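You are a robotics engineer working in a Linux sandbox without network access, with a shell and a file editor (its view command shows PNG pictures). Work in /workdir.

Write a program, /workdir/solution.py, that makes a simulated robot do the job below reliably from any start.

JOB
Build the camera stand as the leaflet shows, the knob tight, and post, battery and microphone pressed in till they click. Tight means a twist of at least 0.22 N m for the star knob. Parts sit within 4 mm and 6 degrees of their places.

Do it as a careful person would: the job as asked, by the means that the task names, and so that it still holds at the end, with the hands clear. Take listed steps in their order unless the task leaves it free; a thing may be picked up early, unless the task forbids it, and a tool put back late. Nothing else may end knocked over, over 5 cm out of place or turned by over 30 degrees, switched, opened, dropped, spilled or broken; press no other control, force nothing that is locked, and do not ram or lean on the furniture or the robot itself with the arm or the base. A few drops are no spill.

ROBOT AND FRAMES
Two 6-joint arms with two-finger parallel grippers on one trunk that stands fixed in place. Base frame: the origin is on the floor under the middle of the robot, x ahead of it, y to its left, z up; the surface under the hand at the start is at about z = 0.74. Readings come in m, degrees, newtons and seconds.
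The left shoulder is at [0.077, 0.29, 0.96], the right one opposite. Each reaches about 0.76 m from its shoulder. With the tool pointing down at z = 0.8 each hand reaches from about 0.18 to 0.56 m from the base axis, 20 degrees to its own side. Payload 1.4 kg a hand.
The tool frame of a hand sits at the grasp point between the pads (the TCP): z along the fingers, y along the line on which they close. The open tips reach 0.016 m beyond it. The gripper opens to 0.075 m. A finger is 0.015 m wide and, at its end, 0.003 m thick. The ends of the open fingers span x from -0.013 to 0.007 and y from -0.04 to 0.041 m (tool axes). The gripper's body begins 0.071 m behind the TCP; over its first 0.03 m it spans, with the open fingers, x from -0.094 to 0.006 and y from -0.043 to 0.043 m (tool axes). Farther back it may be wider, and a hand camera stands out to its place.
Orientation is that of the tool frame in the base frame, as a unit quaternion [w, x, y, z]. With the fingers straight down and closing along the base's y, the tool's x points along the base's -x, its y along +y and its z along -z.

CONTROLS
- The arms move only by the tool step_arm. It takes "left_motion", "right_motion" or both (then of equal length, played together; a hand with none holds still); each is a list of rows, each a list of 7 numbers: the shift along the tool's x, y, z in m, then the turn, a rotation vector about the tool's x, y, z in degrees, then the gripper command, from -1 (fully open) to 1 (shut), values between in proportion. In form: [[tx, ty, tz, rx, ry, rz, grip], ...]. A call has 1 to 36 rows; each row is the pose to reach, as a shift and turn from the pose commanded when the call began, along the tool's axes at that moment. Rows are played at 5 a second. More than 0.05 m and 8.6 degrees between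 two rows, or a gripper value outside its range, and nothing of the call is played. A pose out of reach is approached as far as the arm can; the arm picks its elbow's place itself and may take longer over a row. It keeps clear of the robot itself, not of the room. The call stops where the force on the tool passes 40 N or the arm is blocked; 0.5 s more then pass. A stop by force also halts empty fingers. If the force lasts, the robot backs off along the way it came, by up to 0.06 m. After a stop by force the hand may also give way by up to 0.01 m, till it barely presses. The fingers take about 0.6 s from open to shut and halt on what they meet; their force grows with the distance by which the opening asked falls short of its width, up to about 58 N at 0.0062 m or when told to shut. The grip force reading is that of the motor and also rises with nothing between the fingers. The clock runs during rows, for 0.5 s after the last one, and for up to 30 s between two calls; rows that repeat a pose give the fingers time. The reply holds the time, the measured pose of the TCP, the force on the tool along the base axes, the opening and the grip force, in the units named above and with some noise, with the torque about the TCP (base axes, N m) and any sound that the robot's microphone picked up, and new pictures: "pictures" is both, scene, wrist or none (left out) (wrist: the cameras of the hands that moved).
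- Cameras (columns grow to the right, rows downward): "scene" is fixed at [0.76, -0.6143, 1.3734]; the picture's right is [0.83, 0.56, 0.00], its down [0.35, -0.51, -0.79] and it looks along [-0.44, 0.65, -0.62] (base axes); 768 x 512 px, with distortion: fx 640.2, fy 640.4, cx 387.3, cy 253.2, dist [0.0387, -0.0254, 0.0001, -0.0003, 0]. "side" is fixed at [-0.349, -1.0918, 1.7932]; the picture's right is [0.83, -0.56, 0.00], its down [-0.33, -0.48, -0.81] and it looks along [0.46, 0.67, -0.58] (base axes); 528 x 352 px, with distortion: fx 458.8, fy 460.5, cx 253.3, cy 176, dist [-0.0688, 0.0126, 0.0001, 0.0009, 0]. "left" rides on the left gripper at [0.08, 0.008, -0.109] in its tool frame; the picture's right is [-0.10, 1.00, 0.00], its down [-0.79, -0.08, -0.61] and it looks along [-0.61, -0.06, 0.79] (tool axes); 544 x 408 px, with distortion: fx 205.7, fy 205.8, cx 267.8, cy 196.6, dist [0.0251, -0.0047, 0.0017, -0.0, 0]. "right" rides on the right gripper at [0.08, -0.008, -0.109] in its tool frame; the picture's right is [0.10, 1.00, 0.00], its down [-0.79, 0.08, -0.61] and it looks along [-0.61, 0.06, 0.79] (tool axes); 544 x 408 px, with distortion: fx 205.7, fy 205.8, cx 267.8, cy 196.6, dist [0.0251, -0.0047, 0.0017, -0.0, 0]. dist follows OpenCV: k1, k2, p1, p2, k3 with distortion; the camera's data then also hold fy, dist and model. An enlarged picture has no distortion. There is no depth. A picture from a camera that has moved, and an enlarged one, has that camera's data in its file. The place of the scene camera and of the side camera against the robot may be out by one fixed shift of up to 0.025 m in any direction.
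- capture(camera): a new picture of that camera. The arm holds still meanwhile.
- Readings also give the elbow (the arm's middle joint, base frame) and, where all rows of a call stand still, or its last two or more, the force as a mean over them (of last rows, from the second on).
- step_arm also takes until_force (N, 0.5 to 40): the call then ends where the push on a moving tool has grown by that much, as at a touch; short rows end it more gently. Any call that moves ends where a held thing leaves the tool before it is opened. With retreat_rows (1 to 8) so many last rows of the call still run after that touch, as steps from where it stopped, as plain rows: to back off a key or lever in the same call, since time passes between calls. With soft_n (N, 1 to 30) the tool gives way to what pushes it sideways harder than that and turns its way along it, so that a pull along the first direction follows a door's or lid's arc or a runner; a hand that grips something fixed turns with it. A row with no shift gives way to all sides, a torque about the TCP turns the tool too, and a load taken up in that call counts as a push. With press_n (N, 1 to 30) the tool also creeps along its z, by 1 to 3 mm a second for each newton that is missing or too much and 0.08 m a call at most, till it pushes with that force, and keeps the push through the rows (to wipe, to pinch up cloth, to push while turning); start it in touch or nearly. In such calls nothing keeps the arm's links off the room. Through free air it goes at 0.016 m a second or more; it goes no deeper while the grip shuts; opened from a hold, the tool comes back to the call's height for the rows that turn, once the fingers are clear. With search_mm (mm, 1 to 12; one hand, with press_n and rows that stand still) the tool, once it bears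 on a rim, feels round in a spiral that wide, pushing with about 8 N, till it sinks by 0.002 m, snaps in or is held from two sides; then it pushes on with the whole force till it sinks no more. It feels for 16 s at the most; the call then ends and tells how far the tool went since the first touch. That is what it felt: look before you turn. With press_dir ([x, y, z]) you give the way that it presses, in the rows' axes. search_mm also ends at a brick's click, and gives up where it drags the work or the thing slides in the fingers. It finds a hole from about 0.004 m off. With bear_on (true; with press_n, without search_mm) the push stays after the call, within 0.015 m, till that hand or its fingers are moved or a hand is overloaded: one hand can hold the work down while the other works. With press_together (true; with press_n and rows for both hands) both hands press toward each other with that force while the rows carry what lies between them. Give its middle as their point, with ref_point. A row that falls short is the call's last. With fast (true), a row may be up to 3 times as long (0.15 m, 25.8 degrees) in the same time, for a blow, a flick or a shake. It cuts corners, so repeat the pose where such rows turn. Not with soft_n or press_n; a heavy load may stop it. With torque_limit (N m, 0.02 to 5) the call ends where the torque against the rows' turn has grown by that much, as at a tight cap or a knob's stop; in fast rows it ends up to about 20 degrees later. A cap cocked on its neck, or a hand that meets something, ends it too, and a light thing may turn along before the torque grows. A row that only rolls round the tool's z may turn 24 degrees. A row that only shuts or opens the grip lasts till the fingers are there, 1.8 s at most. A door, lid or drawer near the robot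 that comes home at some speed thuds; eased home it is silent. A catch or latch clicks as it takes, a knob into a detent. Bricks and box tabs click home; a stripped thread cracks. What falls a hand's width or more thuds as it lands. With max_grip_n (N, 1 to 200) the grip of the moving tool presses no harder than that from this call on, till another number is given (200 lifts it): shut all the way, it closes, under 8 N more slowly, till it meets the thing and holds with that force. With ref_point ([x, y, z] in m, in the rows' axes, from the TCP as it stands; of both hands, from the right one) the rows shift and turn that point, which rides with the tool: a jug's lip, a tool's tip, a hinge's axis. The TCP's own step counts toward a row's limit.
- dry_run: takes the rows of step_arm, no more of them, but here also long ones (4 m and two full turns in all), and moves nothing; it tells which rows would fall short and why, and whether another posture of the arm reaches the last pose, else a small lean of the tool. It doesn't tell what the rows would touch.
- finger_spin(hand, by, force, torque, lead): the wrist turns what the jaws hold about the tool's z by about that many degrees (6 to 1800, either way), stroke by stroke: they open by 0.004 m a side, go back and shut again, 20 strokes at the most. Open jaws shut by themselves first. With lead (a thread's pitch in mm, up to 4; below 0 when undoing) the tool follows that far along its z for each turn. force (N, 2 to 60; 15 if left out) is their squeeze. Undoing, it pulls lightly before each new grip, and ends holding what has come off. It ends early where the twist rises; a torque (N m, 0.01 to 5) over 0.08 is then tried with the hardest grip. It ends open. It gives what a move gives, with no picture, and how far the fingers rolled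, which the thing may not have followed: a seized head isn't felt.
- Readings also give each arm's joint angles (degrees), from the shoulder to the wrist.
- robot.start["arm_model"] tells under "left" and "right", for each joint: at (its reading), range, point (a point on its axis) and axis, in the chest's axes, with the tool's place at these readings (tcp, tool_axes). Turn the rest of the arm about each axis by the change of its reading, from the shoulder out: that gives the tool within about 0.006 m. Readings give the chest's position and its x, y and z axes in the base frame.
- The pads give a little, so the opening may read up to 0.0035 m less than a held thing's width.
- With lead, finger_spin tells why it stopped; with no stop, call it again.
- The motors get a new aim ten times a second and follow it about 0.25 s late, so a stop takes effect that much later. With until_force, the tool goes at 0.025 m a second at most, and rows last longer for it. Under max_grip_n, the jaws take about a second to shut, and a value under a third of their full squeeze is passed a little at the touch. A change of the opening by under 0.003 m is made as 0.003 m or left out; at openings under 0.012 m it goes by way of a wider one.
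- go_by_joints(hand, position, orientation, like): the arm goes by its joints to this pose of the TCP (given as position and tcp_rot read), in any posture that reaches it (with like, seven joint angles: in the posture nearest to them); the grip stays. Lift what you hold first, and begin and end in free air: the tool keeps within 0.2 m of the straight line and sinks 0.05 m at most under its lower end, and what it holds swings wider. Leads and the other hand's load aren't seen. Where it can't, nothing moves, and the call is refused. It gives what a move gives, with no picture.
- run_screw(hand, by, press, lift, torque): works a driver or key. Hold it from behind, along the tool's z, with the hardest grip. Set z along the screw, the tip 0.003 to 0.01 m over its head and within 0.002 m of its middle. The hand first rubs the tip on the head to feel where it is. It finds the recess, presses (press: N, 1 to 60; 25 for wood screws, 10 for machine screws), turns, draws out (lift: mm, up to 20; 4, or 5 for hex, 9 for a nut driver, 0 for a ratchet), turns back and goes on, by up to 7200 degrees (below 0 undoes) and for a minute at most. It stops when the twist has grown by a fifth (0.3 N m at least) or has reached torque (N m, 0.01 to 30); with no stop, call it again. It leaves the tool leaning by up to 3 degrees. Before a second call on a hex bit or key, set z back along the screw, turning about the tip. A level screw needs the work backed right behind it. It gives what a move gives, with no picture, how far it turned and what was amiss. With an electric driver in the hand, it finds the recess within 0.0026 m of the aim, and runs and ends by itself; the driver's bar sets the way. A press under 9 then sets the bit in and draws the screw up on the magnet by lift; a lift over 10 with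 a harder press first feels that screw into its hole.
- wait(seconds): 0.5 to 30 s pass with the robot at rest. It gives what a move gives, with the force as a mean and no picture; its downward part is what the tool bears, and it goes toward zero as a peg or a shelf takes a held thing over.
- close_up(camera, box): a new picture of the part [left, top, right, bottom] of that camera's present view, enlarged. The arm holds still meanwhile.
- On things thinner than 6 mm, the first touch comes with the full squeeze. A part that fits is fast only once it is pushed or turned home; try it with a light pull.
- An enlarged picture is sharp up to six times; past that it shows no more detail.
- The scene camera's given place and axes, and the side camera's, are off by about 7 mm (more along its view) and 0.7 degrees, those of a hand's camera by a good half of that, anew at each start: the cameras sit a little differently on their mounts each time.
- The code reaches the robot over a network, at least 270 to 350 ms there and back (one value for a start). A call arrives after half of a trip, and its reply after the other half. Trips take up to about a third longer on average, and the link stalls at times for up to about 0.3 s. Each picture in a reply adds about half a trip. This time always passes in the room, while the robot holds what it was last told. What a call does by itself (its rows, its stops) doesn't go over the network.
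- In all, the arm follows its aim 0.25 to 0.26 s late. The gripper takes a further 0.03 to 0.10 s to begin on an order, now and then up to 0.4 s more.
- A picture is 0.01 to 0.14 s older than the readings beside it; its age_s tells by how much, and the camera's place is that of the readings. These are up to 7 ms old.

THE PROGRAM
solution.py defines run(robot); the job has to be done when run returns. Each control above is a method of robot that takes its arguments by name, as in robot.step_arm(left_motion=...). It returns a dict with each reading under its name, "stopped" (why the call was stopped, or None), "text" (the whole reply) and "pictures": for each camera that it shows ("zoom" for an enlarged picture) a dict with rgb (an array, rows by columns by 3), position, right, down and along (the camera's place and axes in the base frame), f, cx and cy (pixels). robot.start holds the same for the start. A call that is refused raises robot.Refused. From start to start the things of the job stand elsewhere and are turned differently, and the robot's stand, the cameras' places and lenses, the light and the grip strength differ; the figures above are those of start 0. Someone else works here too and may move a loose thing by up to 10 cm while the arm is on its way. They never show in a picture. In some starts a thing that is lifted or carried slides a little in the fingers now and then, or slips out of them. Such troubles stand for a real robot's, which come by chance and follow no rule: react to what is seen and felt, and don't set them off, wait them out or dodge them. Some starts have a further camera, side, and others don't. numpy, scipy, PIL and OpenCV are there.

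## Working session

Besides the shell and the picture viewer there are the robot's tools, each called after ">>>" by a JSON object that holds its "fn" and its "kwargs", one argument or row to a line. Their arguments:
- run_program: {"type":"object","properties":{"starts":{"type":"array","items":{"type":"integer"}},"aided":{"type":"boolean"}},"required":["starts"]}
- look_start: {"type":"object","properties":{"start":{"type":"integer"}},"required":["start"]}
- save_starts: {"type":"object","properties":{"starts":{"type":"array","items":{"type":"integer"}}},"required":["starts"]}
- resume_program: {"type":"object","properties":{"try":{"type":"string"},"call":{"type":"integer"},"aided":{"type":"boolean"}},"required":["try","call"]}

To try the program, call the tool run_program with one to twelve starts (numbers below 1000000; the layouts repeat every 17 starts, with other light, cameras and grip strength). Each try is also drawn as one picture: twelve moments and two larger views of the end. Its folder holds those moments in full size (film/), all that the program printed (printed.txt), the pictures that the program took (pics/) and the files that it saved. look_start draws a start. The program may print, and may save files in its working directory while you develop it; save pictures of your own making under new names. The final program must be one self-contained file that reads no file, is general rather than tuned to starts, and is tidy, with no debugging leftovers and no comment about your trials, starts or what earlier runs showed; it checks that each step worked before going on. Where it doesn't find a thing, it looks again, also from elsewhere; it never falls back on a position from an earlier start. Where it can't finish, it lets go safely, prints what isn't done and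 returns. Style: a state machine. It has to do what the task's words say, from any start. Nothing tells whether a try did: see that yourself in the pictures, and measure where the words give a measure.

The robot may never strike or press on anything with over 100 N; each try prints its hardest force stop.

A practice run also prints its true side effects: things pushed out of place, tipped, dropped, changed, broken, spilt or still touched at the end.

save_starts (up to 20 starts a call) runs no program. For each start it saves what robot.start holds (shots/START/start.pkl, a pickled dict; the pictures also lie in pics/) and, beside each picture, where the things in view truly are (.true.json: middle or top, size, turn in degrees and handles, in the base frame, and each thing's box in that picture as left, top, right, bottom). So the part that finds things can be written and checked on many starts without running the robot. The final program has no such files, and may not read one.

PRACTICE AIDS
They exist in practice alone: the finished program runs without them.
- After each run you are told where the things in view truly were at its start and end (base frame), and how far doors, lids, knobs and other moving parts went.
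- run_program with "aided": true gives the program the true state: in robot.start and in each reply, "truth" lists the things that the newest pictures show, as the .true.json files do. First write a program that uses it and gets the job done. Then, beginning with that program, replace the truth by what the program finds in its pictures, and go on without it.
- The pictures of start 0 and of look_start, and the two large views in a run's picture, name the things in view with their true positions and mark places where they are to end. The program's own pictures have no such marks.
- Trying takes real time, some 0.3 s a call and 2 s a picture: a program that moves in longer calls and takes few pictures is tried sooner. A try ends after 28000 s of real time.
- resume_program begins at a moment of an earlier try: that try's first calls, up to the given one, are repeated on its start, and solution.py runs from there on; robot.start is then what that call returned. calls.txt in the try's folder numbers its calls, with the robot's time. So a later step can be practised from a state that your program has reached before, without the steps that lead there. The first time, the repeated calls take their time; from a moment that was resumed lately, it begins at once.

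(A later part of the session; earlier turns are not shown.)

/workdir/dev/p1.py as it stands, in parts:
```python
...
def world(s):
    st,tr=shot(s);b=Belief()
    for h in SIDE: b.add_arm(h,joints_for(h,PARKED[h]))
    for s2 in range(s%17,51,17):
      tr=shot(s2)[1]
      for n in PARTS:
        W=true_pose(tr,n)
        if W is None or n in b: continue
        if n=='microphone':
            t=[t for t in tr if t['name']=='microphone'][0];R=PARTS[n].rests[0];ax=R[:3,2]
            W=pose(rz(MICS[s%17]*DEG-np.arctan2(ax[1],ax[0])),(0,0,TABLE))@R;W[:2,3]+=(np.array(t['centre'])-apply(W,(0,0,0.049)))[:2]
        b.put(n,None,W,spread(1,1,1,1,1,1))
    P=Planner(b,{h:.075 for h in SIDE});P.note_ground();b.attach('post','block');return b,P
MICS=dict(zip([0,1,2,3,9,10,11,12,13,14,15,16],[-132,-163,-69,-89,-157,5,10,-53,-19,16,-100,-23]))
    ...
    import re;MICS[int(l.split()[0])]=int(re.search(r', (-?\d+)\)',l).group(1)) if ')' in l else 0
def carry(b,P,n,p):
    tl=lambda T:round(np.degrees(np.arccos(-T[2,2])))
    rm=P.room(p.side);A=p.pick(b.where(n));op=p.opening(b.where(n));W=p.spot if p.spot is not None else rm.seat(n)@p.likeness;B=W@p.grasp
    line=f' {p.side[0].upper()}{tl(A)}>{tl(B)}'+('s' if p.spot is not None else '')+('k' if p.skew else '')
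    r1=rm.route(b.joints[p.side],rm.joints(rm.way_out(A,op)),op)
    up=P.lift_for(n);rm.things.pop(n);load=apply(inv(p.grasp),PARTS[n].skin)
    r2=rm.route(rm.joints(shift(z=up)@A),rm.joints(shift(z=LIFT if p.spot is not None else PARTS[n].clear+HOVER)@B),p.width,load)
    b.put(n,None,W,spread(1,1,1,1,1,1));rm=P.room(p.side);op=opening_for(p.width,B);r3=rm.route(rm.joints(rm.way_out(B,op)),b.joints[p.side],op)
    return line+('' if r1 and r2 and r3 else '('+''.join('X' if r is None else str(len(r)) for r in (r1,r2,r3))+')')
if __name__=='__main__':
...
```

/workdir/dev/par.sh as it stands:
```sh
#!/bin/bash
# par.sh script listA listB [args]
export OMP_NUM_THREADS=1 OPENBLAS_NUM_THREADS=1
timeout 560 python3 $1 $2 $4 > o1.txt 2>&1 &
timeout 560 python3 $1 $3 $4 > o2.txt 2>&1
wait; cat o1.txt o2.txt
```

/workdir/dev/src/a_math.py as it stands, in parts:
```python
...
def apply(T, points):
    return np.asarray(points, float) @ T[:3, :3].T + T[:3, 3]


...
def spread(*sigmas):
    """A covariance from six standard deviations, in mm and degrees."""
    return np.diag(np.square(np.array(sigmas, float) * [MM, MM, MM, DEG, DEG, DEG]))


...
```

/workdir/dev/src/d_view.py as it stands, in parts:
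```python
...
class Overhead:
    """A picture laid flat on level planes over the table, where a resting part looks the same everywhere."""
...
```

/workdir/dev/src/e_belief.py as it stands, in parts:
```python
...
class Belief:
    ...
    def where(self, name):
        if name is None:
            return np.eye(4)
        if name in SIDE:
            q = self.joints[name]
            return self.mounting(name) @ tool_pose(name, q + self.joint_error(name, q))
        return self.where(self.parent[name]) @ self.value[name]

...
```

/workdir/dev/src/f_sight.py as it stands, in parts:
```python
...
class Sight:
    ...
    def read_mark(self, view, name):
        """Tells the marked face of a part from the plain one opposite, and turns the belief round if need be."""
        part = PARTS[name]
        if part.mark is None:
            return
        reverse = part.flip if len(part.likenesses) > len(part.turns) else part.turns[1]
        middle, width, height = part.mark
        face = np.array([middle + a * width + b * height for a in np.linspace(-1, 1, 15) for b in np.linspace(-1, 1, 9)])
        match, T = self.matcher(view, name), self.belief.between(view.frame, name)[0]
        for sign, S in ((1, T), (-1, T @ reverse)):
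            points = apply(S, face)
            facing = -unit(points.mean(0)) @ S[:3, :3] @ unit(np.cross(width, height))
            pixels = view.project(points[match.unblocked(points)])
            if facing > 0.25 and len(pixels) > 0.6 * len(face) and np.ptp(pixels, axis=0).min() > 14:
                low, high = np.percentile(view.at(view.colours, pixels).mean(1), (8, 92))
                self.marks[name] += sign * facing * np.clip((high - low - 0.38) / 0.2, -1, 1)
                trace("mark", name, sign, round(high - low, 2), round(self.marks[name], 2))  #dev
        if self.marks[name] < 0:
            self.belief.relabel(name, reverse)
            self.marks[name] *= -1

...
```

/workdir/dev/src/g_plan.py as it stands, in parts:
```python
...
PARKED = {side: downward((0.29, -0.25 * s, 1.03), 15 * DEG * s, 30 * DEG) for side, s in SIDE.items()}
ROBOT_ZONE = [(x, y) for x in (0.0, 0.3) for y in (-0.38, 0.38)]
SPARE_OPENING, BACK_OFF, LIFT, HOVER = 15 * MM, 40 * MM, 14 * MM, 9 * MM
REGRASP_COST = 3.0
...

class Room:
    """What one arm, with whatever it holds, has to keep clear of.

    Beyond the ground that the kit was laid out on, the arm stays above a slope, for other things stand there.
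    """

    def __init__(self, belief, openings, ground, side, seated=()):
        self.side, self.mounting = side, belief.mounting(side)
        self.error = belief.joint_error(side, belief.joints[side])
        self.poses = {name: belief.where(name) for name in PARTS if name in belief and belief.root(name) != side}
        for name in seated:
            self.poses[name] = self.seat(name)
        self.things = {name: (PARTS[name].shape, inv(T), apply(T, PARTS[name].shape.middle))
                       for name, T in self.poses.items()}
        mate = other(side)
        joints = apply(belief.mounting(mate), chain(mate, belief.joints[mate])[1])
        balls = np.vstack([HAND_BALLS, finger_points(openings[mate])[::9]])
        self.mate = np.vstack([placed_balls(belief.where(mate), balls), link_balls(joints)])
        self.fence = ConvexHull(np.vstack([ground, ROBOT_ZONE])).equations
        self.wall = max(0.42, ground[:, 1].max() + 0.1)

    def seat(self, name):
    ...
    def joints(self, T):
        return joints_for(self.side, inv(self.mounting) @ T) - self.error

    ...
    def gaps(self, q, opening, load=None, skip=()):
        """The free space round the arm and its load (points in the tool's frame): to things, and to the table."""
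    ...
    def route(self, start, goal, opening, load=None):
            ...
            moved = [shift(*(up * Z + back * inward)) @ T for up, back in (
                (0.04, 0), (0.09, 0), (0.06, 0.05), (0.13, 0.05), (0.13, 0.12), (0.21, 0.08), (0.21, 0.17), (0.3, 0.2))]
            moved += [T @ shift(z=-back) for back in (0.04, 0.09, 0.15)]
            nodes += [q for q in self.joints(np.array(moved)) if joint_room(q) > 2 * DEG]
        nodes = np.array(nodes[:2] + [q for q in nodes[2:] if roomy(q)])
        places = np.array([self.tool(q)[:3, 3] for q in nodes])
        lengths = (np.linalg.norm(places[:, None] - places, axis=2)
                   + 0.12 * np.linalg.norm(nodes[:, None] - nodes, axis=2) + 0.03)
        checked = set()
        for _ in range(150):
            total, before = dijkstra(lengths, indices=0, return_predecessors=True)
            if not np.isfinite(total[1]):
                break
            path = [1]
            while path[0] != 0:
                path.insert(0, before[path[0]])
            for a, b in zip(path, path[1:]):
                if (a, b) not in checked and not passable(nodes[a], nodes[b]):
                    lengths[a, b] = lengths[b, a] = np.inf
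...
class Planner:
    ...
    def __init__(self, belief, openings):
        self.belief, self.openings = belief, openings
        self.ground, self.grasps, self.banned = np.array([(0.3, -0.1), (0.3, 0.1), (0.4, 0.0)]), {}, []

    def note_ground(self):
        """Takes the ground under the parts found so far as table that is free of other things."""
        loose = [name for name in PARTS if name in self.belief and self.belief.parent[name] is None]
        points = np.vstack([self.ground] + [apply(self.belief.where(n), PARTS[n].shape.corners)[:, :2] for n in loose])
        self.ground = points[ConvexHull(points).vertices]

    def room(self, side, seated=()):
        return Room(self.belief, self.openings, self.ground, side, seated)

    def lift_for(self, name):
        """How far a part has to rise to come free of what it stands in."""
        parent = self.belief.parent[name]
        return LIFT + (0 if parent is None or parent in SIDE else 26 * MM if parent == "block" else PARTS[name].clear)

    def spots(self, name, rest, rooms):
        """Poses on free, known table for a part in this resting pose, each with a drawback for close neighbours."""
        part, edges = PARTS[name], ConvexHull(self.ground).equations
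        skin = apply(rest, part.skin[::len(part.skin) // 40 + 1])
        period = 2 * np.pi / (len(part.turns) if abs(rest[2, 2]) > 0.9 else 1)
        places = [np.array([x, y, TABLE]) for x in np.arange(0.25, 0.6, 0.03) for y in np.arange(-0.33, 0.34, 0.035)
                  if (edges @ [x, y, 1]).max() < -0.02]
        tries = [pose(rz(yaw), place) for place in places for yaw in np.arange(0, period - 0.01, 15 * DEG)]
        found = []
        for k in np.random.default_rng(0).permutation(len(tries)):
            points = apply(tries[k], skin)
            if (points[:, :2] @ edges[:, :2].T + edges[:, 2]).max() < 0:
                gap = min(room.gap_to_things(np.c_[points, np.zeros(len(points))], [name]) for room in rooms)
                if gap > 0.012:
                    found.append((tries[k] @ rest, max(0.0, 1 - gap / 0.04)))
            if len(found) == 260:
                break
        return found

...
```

```bash
cd /workdir/dev; python3 - <<'E'
s=open('src/g_plan.py').read()
s=s.replace("ROBOT_ZONE = [(x, y) for x in (0.0, 0.3) for y in (-0.38, 0.38)]\n","")
s=s.replace('''        self.fence = ConvexHull(np.vstack([ground, ROBOT_ZONE])).equations
        self.wall = max(0.42, ground[:, 1].max() + 0.1)
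''','''        self.fence, self.wall = ground.fence, ground.left_limit
''')
s=s.replace('''class Room:''','''class Ground:
    """The part of the table that is known to be free of other things: where the kit lay, and what was seen bare."""

    def __init__(self):
        self.corners, self.bare = np.zeros((0, 2)), np.zeros(Overhead.GRID.shape[:2], np.uint8)
        self.note_parts([])

    def cells(self, points):
        cells = np.round((points[:, :2] - Overhead.GRID[0, 0, :2]) / Overhead.CELL).astype(np.int32)
        return np.clip(cells, 0, np.array(self.bare.shape[::-1], np.int32) - 1)

    def note_parts(self, footprints):
        for points in footprints:
            outline = cv2.convexHull(self.cells(points))
            cv2.fillConvexPoly(self.bare, outline, 1)
            cv2.polylines(self.bare, [outline], True, 1, 9)
        self.corners = np.vstack([self.corners] + [points[:, :2] for points in footprints])
        self.near_edge, far = self.corners[:, 0].min(initial=0.4), self.corners[:, 0].max(initial=0.45)
        before_robot = [(x, y) for x in (0.0, min(0.5, far - 0.14)) for y in (-0.38, 0.38)]
        self.fence = ConvexHull(np.vstack([self.corners, before_robot])).equations
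        self.left_limit = max(0.42, self.corners[:, 1].max(initial=0) + 0.08)

    def carries(self, points):
        u, v = self.cells(points).T
        return (points[:, 0].min() > self.near_edge and (points[:, :2] @ self.fence[:, :2].T + self.fence[:, 2]).max() < 0
                and self.bare[v, u].mean() > 0.95)


class Room:''')
i=s.index("        self.ground, self.grasps, self.banned =");j=s.index("    def room(self, side")
s=s[:i]+'''        self.ground, self.grasps, self.banned = Ground(), {}, []

'''+s[j:]
s=s.replace("        part, edges = PARTS[name], ConvexHull(self.ground).equations\n","        part = PARTS[name]\n")
s=s.replace('''        places = [np.array([x, y, TABLE]) for x in np.arange(0.25, 0.6, 0.03) for y in np.arange(-0.33, 0.34, 0.035)
                  if (edges @ [x, y, 1]).max() < -0.02]
''','''        places = [np.array([x, y, TABLE]) for x in np.arange(0.25, 0.6, 0.03) for y in np.arange(-0.33, 0.34, 0.035)]
        places = [p for p in places if self.ground.carries(p + 0.025 * np.array([X, -X, Y, -Y]))]
''')
s=s.replace("            if (points[:, :2] @ edges[:, :2].T + edges[:, 2]).max() < 0:\n","            if self.ground.carries(points):\n")
s=s.replace('''        checked = set()
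        for _ in range(150):''','''        checked = set()
        self.last_route = ends, len(nodes)  #dev
        for _ in range(150):''')
open('src/g_plan.py','w').write(s)
s=open('p1.py').read()
s=s.replace("P.note_ground();","P.ground.note_parts([apply(b.where(n),PARTS[n].shape.corners) for n in PARTS]);P.ground.bare[:]=1;")
s=s.replace("    up=P.lift_for(n)","    if not r1: dbg(rm,'r1',op)\n    up=P.lift_for(n)").replace("    b.put(n,None,W,spread(1,1,1,1,1,1));rm=P.room(p.side);op","    if not r2: dbg(rm,'r2',p.width,load)\n    b.put(n,None,W,spread(1,1,1,1,1,1));rm=P.room(p.side);op").replace("    return line+(","    if not r3: dbg(rm,'r3',op)\n    return line+(")
s=s.replace("def carry(","""def dbg(rm,tag,op,load=None):
    TRACE['why']=1;o=[]
    for T,a,t in rm.last_route[0]:
        rm.gaps(rm.joints(T),op,load);k=sorted(rm.why,key=rm.why.get)[:2];o.append(f'{(T[:3,3]*1e3).round()} '+' '.join(f'{x} {rm.why[x]*1e3:.0f}' for x in k))
    print('   ',tag,rm.side,rm.last_route[1],*o);TRACE['why']=0
def carry(""")
open('p1.py','w').write(s)
E
./par.sh p1.py 0,1,2,3,4,5,6,7 8,9,10,11,12,13,14,15,16
```

```text
    r2 right 15 [256. 174. 773.] trunk 13 table 14 [ 469. -165.  829.] plate 9 lamp 10
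0 3s |po L15>15 |la L38>38 |sp L15>15 |ar R23>23 |kn L15>15 |ca R15>15 |ba R22>22 |mi R41>45k(2X2) 4s
    r1 right 18 [ 290. -250. 1030.] plate 50 block 50 [331. 292. 789.] mate 7 microphone 25
    r2 right 11 [351. 315. 777.] mate 11 table 14 [493. -18. 869.] lamp 7 plate 9
1 2s |po L22>22 |la L23>23s L8>8 |sp L8>8 |ar L8>8 |kn L8>8 |ca R30>30 |ba L22>22 |mi R50>38k(XX1) 5s
    r1 right 19 [ 290. -250. 1030.] plate 50 block 50 [360. 159. 811.] lamp 5 camera 19
2 2s |po L45>45 |la R30>30 |sp R15>15 |ar R8>8 |kn L45>45 |ca R30>30 |ba R30>30 |mi L42>42sk R48>38(X42) 4s
    r1 left 21 [ 290.  250. 1030.] plate 50 block 50 [555.  27. 822.] arm 2 spacer 3
3 2s |po L30>30 |la R38>38 |sp L23>23 |ar L30>30 |kn L22>22 |ca R15>15 |ba L38>38sk(X21) R15>15 |mi R41>45 5s
    r2 right 6 [ 561. -212.  817.] table 14 slope 36 [ 409. -136.  990.] arm 9 plate 50
    r1 right 15 [ 290. -250. 1030.] plate 50 block 50 [394.  48. 818.] lamp 3 camera 24
    r2 right 15 [361. 106. 772.] table 14 plate 23 [366. -76. 830.] lamp 8 camera 8
4 3s |po L53>53 |la L30>30s R0>0 |sp R30>30 |ar L0>0s R0>0 |kn R45>45 |ca R8>8(1X1) |ba R15>15 |mi L4>4s R48>38(XX2) 6s
5 3s |po L22>22 |la R38>38s L22>22 |sp L38>38 |ar L8>8 |kn L22>22 |ca R38>38 |ba R38>38 |mi L15>15s R41>45 6s
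    r1 right 19 [ 290. -250. 1030.] plate 50 block 50 [440. 159. 801.] lamp 1 spacer 3
    r2 right 7 [469. 165. 774.] arm 3 lamp 4 [445. -68. 862.] lamp 7 plate 9
6 1s |po L8>8 |la L15>15 |sp L8>8 |ar L8>8 |kn L15>15 |ca R15>15 |ba R15>15 |mi R36>53(XX1) 3s
    r2 right 18 [ 532. -100.  773.] lamp 9 table 14 [ 520. -175.  773.] table 14 plate 34
    r3 right 17 [332.  50. 819.] trunk 3 microphone 8 [ 290. -250. 1030.] plate 50 block 50
7 4s |po L30>30 |la R30>30 |sp L30>30 |ar L30>30 |kn R30>30 |ca R15>15k |ba R22>22 |mi R3>3sk(1X2) R48>38(14X) 7s
8 5s |po L30>30 |la R30>30s L23>23 |sp L38>38k |ar R38>38 |kn L30>30 |ca R15>15 |ba R22>22 |mi R43>45 4s
9 3s |po L30>30 |la L30>30 |sp L15>15 |ar L15>15s L15>15 |kn L15>15 |ca R38>38 |ba R30>30 |mi L36>36s R41>45 7s
    r1 right 11 [ 290. -250. 1030.] plate 50 block 50 [268.  59. 803.] knob 17 microphone 26
    r2 right 11 [246.  57. 772.] table 14 knob 19 [ 441. -187.  823.] lamp 9 plate 9
10 0s |po L8>8 |la R22>22 |sp L15>15 |ar R8>8 |kn L15>15 |ca R8>8 |ba R8>8 |mi R26>60(XX2) 3s
    r1 right 13 [ 290. -250. 1030.] plate 50 block 50 [ 551. -318.  867.] arm 29 camera 30
    r2 right 17 [ 558. -311.  812.] table 14 plate 30 [342.  53. 812.] table 14 lamp 30
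11 3s |po R38>38 |la R38>38s R8>8 |sp R53>53 |ar R0>0 |kn L0>0s R8>8 |ca R8>8s(XX2) R15>15 |ba R15>15 |mi L19>19s R41>45 7s
12 2s |po L30>30 |la R30>30s R22>22 |sp L38>38 |ar R30>30 |kn R22>22 |ca R15>15 |ba R15>15 |mi L12>12s R41>45 5s
13 5s |po L30>30 |la R30>30s R30>30 |sp L15>15 |ar L15>15 |kn L15>15 |ca R15>15 |ba R22>22 |mi L32>32s R41>45 8s
    r2 right 9 [ 420. -229.  816.] arm 2 spacer 3 [370. -32. 989.] arm 9 plate 50
    r1 right 17 [ 290. -250. 1030.] plate 50 block 50 [353. 178. 812.] lamp 4 battery 22
    r2 right 13 [339. 235. 773.] table 14 camera 19 [313.  17. 843.] camera 8 lamp 9
    r3 right 13 [287.  42. 863.] trunk 1 microphone 23 [ 290. -250. 1030.] plate 50 block 50
14 2s |po L30>30 |la R0>0 |sp L30>30 |ar R8>8 |kn R0>0 |ca R15>15k(1X1) |ba R15>15 |mi L3>3s R48>38(XXX) 5s
15 2s |po L30>30 |la R45>45 |sp L22>22 |ar L22>22 |kn L22>22 |ca R8>8s R22>22 |ba R22>22 |mi L30>30s R41>45 5s
    r1 left 11 [ 290.  250. 1030.] plate 50 block 50 [482. 179. 916.] post 7 plate 50
16 3s |po L0>0(X21) |la L22>22 |sp L22>22 |ar L8>8 |kn L8>8 |ca R15>15k |ba R15>15 |mi L3>3s R41>45 5s
```

```bash
cd /workdir; ls -la dev dev/src; wc -l dev/src/*.py
```

```text
dev:
total 324
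drwxr-xr-x 5 agent agent   4096 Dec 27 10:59 .
drwxr-xr-x 9 agent agent   4096 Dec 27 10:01 ..
drwxr-xr-x 2 agent agent   4096 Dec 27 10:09 __pycache__
-rw-r--r-- 1 agent agent   2034 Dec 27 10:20 base.py
-rw-r--r-- 1 agent agent   1512 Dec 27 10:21 c1.py
-rw-r--r-- 1 agent agent 157879 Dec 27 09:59 cal.pkl
-rw-r--r-- 1 agent agent   5677 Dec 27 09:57 dims.py
-rw-r--r-- 1 agent agent   1319 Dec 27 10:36 f1.py
-rw-r--r-- 1 agent agent    880 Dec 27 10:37 f2.py
-rw-r--r-- 1 agent agent   1119 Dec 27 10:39 f3.py
-rw-r--r-- 1 agent agent   1338 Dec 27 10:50 f4.py
-rw-r--r-- 1 agent agent  23463 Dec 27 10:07 fr.pkl
-rw-r--r-- 1 agent agent   2455 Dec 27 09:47 harness.py
-rw-r--r-- 1 agent agent   1497 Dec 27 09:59 k1.py
-rw-r--r-- 1 agent agent   2890 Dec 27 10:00 k2.py
-rw-r--r-- 1 agent agent   1313 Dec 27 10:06 k3.py
-rw-r--r-- 1 agent agent    883 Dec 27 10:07 k4.py
-rw-r--r-- 1 agent agent    534 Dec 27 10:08 k5.py
-rw-r--r-- 1 agent agent    704 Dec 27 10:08 k6.py
-rw-r--r-- 1 agent agent   3294 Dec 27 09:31 kin.py
-rw-r--r-- 1 agent agent    633 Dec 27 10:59 mics.txt
-rw-r--r-- 1 agent agent   1901 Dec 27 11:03 o1.txt
-rw-r--r-- 1 agent agent   1775 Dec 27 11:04 o2.txt
drwxr-xr-x 2 agent agent   4096 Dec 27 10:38 ov
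-rw-r--r-- 1 agent agent   2996 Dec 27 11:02 p1.py
-rw-r--r-- 1 agent agent   1675 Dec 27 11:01 p2.py
-rwxr-xr-x 1 agent agent    207 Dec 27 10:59 par.sh
-rw-r--r-- 1 agent agent    544 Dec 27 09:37 show.py
drwxr-xr-x 2 agent agent   4096 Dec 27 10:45 src
-rw-r--r-- 1 agent agent    785 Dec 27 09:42 t1.py
-rw-r--r-- 1 agent agent   3310 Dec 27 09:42 t2.py
-rw-r--r-- 1 agent agent   1245 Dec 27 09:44 t3.py
-rw-r--r-- 1 agent agent   2209 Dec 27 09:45 t4.py
-rw-r--r-- 1 agent agent   1914 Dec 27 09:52 t5.py
-rw-r--r-- 1 agent agent   3192 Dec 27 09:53 t6.py
-rw-r--r-- 1 agent agent   2552 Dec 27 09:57 t7.py
-rw-r--r-- 1 agent agent   1520 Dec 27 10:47 v1.py

dev/src:
total 104
drwxr-xr-x 2 agent agent  4096 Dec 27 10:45 .
drwxr-xr-x 5 agent agent  4096 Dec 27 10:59 ..
-rw-r--r-- 1 agent agent  1489 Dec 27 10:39 _dev.py
-rw-r--r-- 1 agent agent  5406 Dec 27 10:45 a_math.py
-rw-r--r-- 1 agent agent  7661 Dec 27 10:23 b_shape.py
-rw-r--r-- 1 agent agent 11306 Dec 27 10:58 c_parts.py
-rw-r--r-- 1 agent agent 19554 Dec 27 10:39 d_view.py
-rw-r--r-- 1 agent agent  6498 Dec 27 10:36 e_belief.py
-rw-r--r-- 1 agent agent 11532 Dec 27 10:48 f_sight.py
-rw-r--r-- 1 agent agent 23308 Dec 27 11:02 g_plan.py
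   17 dev/src/_dev.py
  177 dev/src/a_math.py
  138 dev/src/b_shape.py
  238 dev/src/c_parts.py
  345 dev/src/d_view.py
  148 dev/src/e_belief.py
  206 dev/src/f_sight.py
  430 dev/src/g_plan.py
 1699 total
```

```bash
cd /workdir/dev; cat src/_dev.py src/a_math.py src/b_shape.py
```

```text
import os
TRACE={'file':None,'n':0,'pics':False,'t':0}
def trace(*a):
    import numpy as np
    np.set_printoptions(precision=2,suppress=True,linewidth=200)
    if TRACE['file']: print('%.0f'%TRACE['t'],*a,file=TRACE['file'],flush=True)
def trace_fit(sight,view,name,match,fit,expected,good,slack):
    if not TRACE['file']: return
    if not hasattr(view,'id'): TRACE['n']+=1;view.id=TRACE['n'];view.im=np.ascontiguousarray((255*(view.rgb/255.)**0.7).astype(np.uint8));view.k=0
    if fit is None: trace('  fit',view.id,view.camera,name,'none');return
    c=PARTS[name].shape.middle;E=sight.belief.where(view.frame)[:3,:3]
    d=E@(apply(fit.pose,c)-apply(expected,c));r=E@rotvec(fit.pose@inv(expected))
    trace('  fit',view.id,view.camera,name,'OK ' if good else 'BAD','s%.2f n%d seen%.2f sur%.1f tint%.2f c%.2f'%(fit.score,fit.count,fit.share_seen,fit.surprise,match.tint_share(fit.pose),match.shows_accent(fit.pose,*PARTS[name].accent) if PARTS[name].accent else 0),(d*1e3).round(1),(r/DEG).round(1),'' if slack is None else 'slack' if not isinstance(slack,str) else slack)
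    if TRACE['pics']:
        for p in match.samples(fit.pose,400)[1]: cv2.circle(view.im,tuple(np.round(p*16).astype(int)),12,(0,255,0) if good else (255,0,0),-1,cv2.LINE_AA,4)
        view.k+=1;cv2.putText(view.im,f'{view.id} {view.camera} {name} {fit.score:.2f}',(4,14*view.k),0,.45,(255,255,0),1,cv2.LINE_AA)
        os.makedirs('ov',exist_ok=True);cv2.imwrite(f'ov/{view.id:03d}.jpg',view.im[:,:,::-1])
from itertools import product

import cv2
import numpy as np
from scipy.sparse.csgraph import dijkstra
from scipy.spatial import ConvexHull
from scipy.spatial.transform import Rotation

MM = 1e-3
DEG = np.pi / 180
X, Y, Z = np.eye(3)
TABLE = 0.74


# ---------------------------------------------------------------- geometry

def rot(v):
    return cv2.Rodrigues(np.asarray(v, float).reshape(3))[0]


def rotvec(R):
    return Rotation.from_matrix(R[:3, :3]).as_rotvec()


def rx(a):
    c, s = np.cos(a), np.sin(a)
    return np.array([[1, 0, 0], [0, c, -s], [0, s, c]])


def ry(a):
    c, s = np.cos(a), np.sin(a)
    return np.array([[c, 0, s], [0, 1, 0], [-s, 0, c]])


def rz(a):
    c, s = np.cos(a), np.sin(a)
    return np.array([[c, -s, 0], [s, c, 0], [0, 0, 1]])


def pose(R=None, p=(0, 0, 0)):
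    T = np.eye(4)
    if R is not None:
        T[:3, :3] = R
    T[:3, 3] = p
    return T


def shift(x=0.0, y=0.0, z=0.0):
    return pose(None, (x, y, z))


def inv(T):
    return pose(T[:3, :3].T, -T[:3, :3].T @ T[:3, 3])


def apply(T, points):
    return np.asarray(points, float) @ T[:3, :3].T + T[:3, 3]


def twist(d):
    """The pose for a six-vector: a shift and a rotation vector."""
    return pose(rot(d[3:]), d[:3])


def untwist(T):
    return np.r_[T[:3, 3], rotvec(T)]


def adjoint(T):
    """Carries a small twist from the frame T into the frame that T is given in."""
    R, (x, y, z) = T[:3, :3], T[:3, 3]
    A = np.zeros((6, 6))
    A[:3, :3] = A[3:, 3:] = R
    A[:3, 3:] = np.array([[0, -z, y], [z, 0, -x], [-y, x, 0]]) @ R
    return A


def unit(v):
    v = np.asarray(v, float)
    return v / np.maximum(np.linalg.norm(v, axis=-1, keepdims=True), 1e-12)


def norm(v):
    return float(np.linalg.norm(v))


def wrap(a, period=2 * np.pi):
    return (a + period / 2) % period - period / 2


def angle_of(T):
    return np.arccos(np.clip((np.trace(T[:3, :3]) - 1) / 2, -1, 1))


def blend(A, B, share):
    """The pose that lies this share of the way from A to B."""
    return A @ twist(share * untwist(inv(A) @ B))


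def yaw_of(T):
    return np.arctan2(T[1, 0] - T[0, 1], T[0, 0] + T[1, 1])


def lean_of(T):
    return np.arccos(np.clip(T[2, 2], -1, 1))


def spread(*sigmas):
    """A covariance from six standard deviations, in mm and degrees."""
    return np.diag(np.square(np.array(sigmas, float) * [MM, MM, MM, DEG, DEG, DEG]))


# -------------------------------------------------------------- kinematics

SIDE = {"left": -1, "right": 1}
JOINT_LOW = np.radians([-148, -88, 2, -88, 2, -118])
JOINT_HIGH = np.radians([173, 118, 175, 88, 178, 118])
UPPER_ARM, FOREARM, FOREARM_BEND = 0.264, np.hypot(0.06, 0.245), np.arctan2(0.06, 0.245)


def shoulder(side):
    return np.array([0.06, -0.3 * SIDE[side], 0.96])


def chain(side, q):
    """The tool's pose at these joint angles, with a point on each joint's axis and the axes."""
    s = SIDE[side]
    p1, R = shoulder(side), rz(s * q[0])
    across = R[:, 1]
    p2, R = p1 + R @ [0.02, 0, 0], R @ ry(q[1])
    p3, R = p2 + R @ [0, 0, UPPER_ARM], R @ ry(q[2])
    p4, R = p3 + R @ [-0.06, 0, 0.245], R @ ry(q[3])
    wrist, a5, R = p4 + R @ [0, 0, 0.074], s * R[:, 0], R @ rx(s * q[4])
    a6, R = R[:, 1], R @ ry(q[5])
    tool = pose(R @ np.array([[1, 0, 0], [0, 0, s], [0, -s, 0]]), wrist + R @ [0.044, 0.1663 * s, 0])
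    return tool, np.array([p1, p2, p3, p4, wrist, wrist]), np.array([s * Z, across, across, across, a5, a6])


def tool_pose(side, q):
    return chain(side, q)[0]


def jacobian(side, q):
    T, points, axes = chain(side, q)
    return np.vstack([np.cross(axes, T[:3, 3] - points).T, axes.T])


def joints_for(side, T):
    """The elbow-up joint angles for a tool pose, or a stack of them; NaN beyond the arm's length."""
    s = SIDE[side]
    x, z = T[..., :3, 0], T[..., :3, 2]
    wrist = T[..., :3, 3] - 0.044 * x - 0.1663 * z - shoulder(side)
    heading = np.arctan2(wrist[..., 1], wrist[..., 0])
    cos, sin = np.cos(heading), np.sin(heading)
    pitch = wrap(np.arctan2(cos * z[..., 0] + sin * z[..., 1], z[..., 2]) - 2.6) + 2.6
    q5 = np.arccos(np.clip(s * (cos * z[..., 1] - sin * z[..., 0]), -1, 1))
    out = np.hypot(wrist[..., 0], wrist[..., 1]) - 0.02 - 0.074 * np.sin(pitch)
    up = wrist[..., 2] - 0.074 * np.cos(pitch)
    c = (out * out + up * up - UPPER_ARM ** 2 - FOREARM ** 2) / (2 * UPPER_ARM * FOREARM)
    elbow = np.arccos(np.where(np.abs(c) <= 1, c, np.nan))
    q2 = np.arctan2(out, up) - np.arctan2(FOREARM * np.sin(elbow), UPPER_ARM + FOREARM * c)
    q3 = elbow + FOREARM_BEND
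    ahead, across = cos * x[..., 0] + sin * x[..., 1], cos * x[..., 1] - sin * x[..., 0]
    level, upward = ahead * np.cos(pitch) - x[..., 2] * np.sin(pitch), ahead * np.sin(pitch) + x[..., 2] * np.cos(pitch)
    q6 = np.arctan2(s * np.sin(q5) * across - np.cos(q5) * upward, level)
    return np.stack([s * heading, q2, q3, pitch - q2 - q3, q5, q6], -1)


def joint_room(q):
    """How far a posture is from the nearest joint limit or from a stretched elbow; below 0 if out of reach."""
    room = np.minimum(np.minimum(q - JOINT_LOW, JOINT_HIGH - q).min(-1), (q[..., 2] - FOREARM_BEND - 12 * DEG) / 2)
    return np.nan_to_num(room, nan=-1.0)


def downward(position, heading=0.0, tilt=0.0):
    """A tool pose whose fingers point down and lean by tilt toward heading; the camera is behind."""
    return pose(rz(heading) @ ry(-tilt) @ np.diag([-1.0, 1, -1]), position)


# ------------------------------------------------------------------ shapes

class Shape:
    """A rigid thing, built in mm: points along its edges, and convex solids that hide what is behind them."""

    def __init__(self, step=2.0):
        self.step, self.rows, self.solids, self.hulls, self.volumes = step, [], [], [], []

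    def edge(self, a, b, n1, n2, bevel=0.0, count=None):
        """A straight edge between faces with the normals n1 and n2."""
        a, b = np.array(a, float), np.array(b, float)
        count = count or max(1, int(round(norm(b - a) / self.step)))
        for t in (np.arange(count) + 0.5) / count:
            self.rows.append(np.r_[a + t * (b - a), unit(b - a), unit(n1), unit(n2), bevel, 0, 0])

    def solid(self, points):
        points = np.array(points, float)
        hull = ConvexHull(points)
        self.solids.append(np.unique(np.round(hull.equations, 5), axis=0) * [1, 1, 1, MM])
        self.volumes.append(hull.volume)
        self.hulls.append(points * MM)

    def block(self, xs, ys, zs):
        self.solid([(x, y, z) for x in xs for y in ys for z in zs])

    def outline(self, corners, z0, z1, bevel, ends=(0, 1), uprights=True):
        """The edges of a prism; corners run anticlockwise round matter, clockwise round a hole."""
        corners = np.array([(x, y, 0.0) for x, y in corners])
        along = unit(np.roll(corners, -1, 0) - corners)
        out = np.cross(along, Z)
        for k, a in enumerate(corners):
            b = corners[(k + 1) % len(corners)]
            gap = along[k] * min(1.0, norm(b - a) / 8)
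            for end in ends:
                z = (z0, z1)[end] * Z
                self.edge(a + gap + z, b - gap + z, out[k], (-Z, Z)[end], bevel)
            if uprights and z1 - z0 > 3:
                convex = np.cross(along[k - 1], along[k])[2] > 0
                self.edge(a + (z0 + 1) * Z, a + (z1 - 1) * Z, out[k - 1], out[k], bevel * convex)

    def box(self, x, y, width, depth, z0, z1, bevel=1.0, ends=(0, 1)):
        self.outline(rectangle(x, y, width, depth), z0, z1, bevel, ends)
        self.block((x - width / 2, x + width / 2), (y - depth / 2, y + depth / 2), (z0, z1))

    def frame(self, x, y, outer, inner, z0, z1, bevel=1.0, ends=(0, 1)):
        """A box with a rectangular hole from top to bottom."""
        self.outline(rectangle(x, y, *outer), z0, z1, bevel, ends)
        self.outline(rectangle(x, y, *inner)[::-1], z0, z1, bevel / 2, ends)
        for s in (-0.5, 0.5):
            self.block((x + s * inner[0], x + s * outer[0]), (y - outer[1] / 2, y + outer[1] / 2), (z0, z1))
            self.block((x - outer[0] / 2, x + outer[0] / 2), (y + s * inner[1], y + s * outer[1]), (z0, z1))

    def circle(self, x, y, radius, z, n1, n2):
        """A round edge; the faces' normals are given as (outward, upward)."""
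        count = 4 * max(3, int(round(radius * 1.5 / self.step)))
        for a in np.arange(count) * 2 * np.pi / count:
            out, along = rz(a)[:, 0], rz(a)[:, 1]
            p = np.array([x, y, z]) + radius * out
            self.edge(p - along, p + along, n1[0] * out + n1[1] * Z, n2[0] * out + n2[1] * Z, count=1)

    def turned(self, x, y, profile, rims):
        """A convex turned body, from (radius, height) pairs going up; rims lists those with a sharp edge."""
        normals = [(0, -1)]
        for (r0, z0), (r1, z1) in zip(profile, profile[1:]):
            normals.append((z1 - z0, r0 - r1))
            count = max(1, int(round((z1 - z0) / self.step)))
            for t in (np.arange(count) + 0.5) / count:
                for limb in (-1, 1):
                    self.rows.append(np.r_[x, y, z0 + t * (z1 - z0), Z, X, X, r0 + t * (r1 - r0), limb,
                                           (r1 - r0) / (z1 - z0)])
        normals.append((0, 1))
        for k in rims:
            self.circle(x, y, *profile[k], normals[k], normals[k + 1])
        self.solid([(x + r * np.cos(a), y + r * np.sin(a), z) for a in np.arange(10) * np.pi / 5 for r, z in profile])

    def rod(self, x, y, radius, z0, z1, rims=(0, 1)):
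        self.turned(x, y, [(radius, z0), (radius, z1)], rims)

    def done(self):
        rows = np.array(self.rows).reshape(-1, 15)
        self.point, self.along, self.n1, self.n2 = rows[:, :3] * MM, rows[:, 3:6], rows[:, 6:9], rows[:, 9:12]
        self.bevel, self.limb, self.flare = rows[:, 12] * MM, rows[:, 13], rows[:, 14]
        self.ridge = unit(self.n1 + self.n2)
        inset = self.bevel / np.maximum((self.ridge * self.n1).sum(1), 0.3)
        self.core = self.point - self.ridge * (inset * (self.limb == 0))[:, None]
        self.corners = np.vstack(self.hulls)
        self.middle = (self.corners.min(0) + self.corners.max(0)) / 2
        self.radius = np.linalg.norm(self.corners - self.middle, axis=1).max()
        self.centre = np.average([h.mean(0) for h in self.hulls], axis=0, weights=self.volumes)
        self.inner = np.vstack([h.mean(0) + np.array([[0.5], [0.7]])[np.arange(len(h)) % 2] * (h - h.mean(0))
                                for h in self.hulls])
        self.planes = np.vstack(self.solids)
        self.starts = np.cumsum([0] + [len(s) for s in self.solids[:-1]])
        return self

    def hides(self, eye, points, margin=-0.15 * MM):
        """Which of the points (in the shape's frame) it hides from the eye."""
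        hidden = np.zeros(len(points), bool)
        ray = eye - points
        t = np.clip(((self.middle - points) * ray).sum(1) / (ray * ray).sum(1), 0, 1)
        near = np.linalg.norm(points + t[:, None] * ray - self.middle, axis=1) < self.radius + 2 * abs(margin)
        if near.any():
            outside = self.planes[:, :3] @ points[near].T + self.planes[:, 3:] - margin
            rate = self.planes[:, :3] @ ray[near].T
            crossing = -outside / np.where(np.abs(rate) < 1e-12, 1e-12, rate)
            enter = np.maximum.reduceat(np.where(rate <= -1e-12, crossing, 0), self.starts)
            leave = np.minimum.reduceat(np.where(rate > -1e-12, crossing, 1), self.starts)
            hidden[near] = (np.maximum(enter, 0) < np.minimum(leave, 1)).any(0)
        return hidden

    def distance(self, points):
        """A lower bound of each point's distance from the shape; below zero inside."""
        outside = self.planes[:, :3] @ points.T + self.planes[:, 3:]
        return np.maximum.reduceat(outside, self.starts).min(0)

    def contour(self, eye):
        """The edge points as seen from the eye, their directions, which are outlines, and which are in sight."""
        view = unit(eye - self.core)
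        front1, front2 = (view * self.n1).sum(1) > 0, (view * self.n2).sum(1) > 0
        side = unit(np.cross(self.along, view))
        slant = (view * self.along).sum(1)
        is_limb = self.limb != 0
        is_outline = (front1 != front2) | is_limb
        out = np.where(is_outline[:, None], side * np.sign((side * self.ridge).sum(1))[:, None], self.ridge)
        toward = self.flare * slant / np.sqrt(np.maximum(1 - slant ** 2, 1e-6))
        round_out = (side * (self.limb * np.sqrt(np.maximum(1 - toward ** 2, 0)))[:, None]
                     + np.cross(side, self.along) * toward[:, None])
        out[is_limb] = round_out[is_limb]
        points = self.core + self.bevel[:, None] * out
        seen = (front1 | front2 | is_limb) & (np.abs(slant) < 0.97) & (np.abs(toward) < 0.9)
        seen[seen] = ~self.hides(eye, np.where(is_limb[:, None], points, self.point)[seen])
        return points, self.along + self.flare[:, None] * out, is_outline, seen


def rectangle(x, y, width, depth):
    return [(x + a * width / 2, y + b * depth / 2) for a, b in ((1, -1), (1, 1), (-1, 1), (-1, -1))]
```

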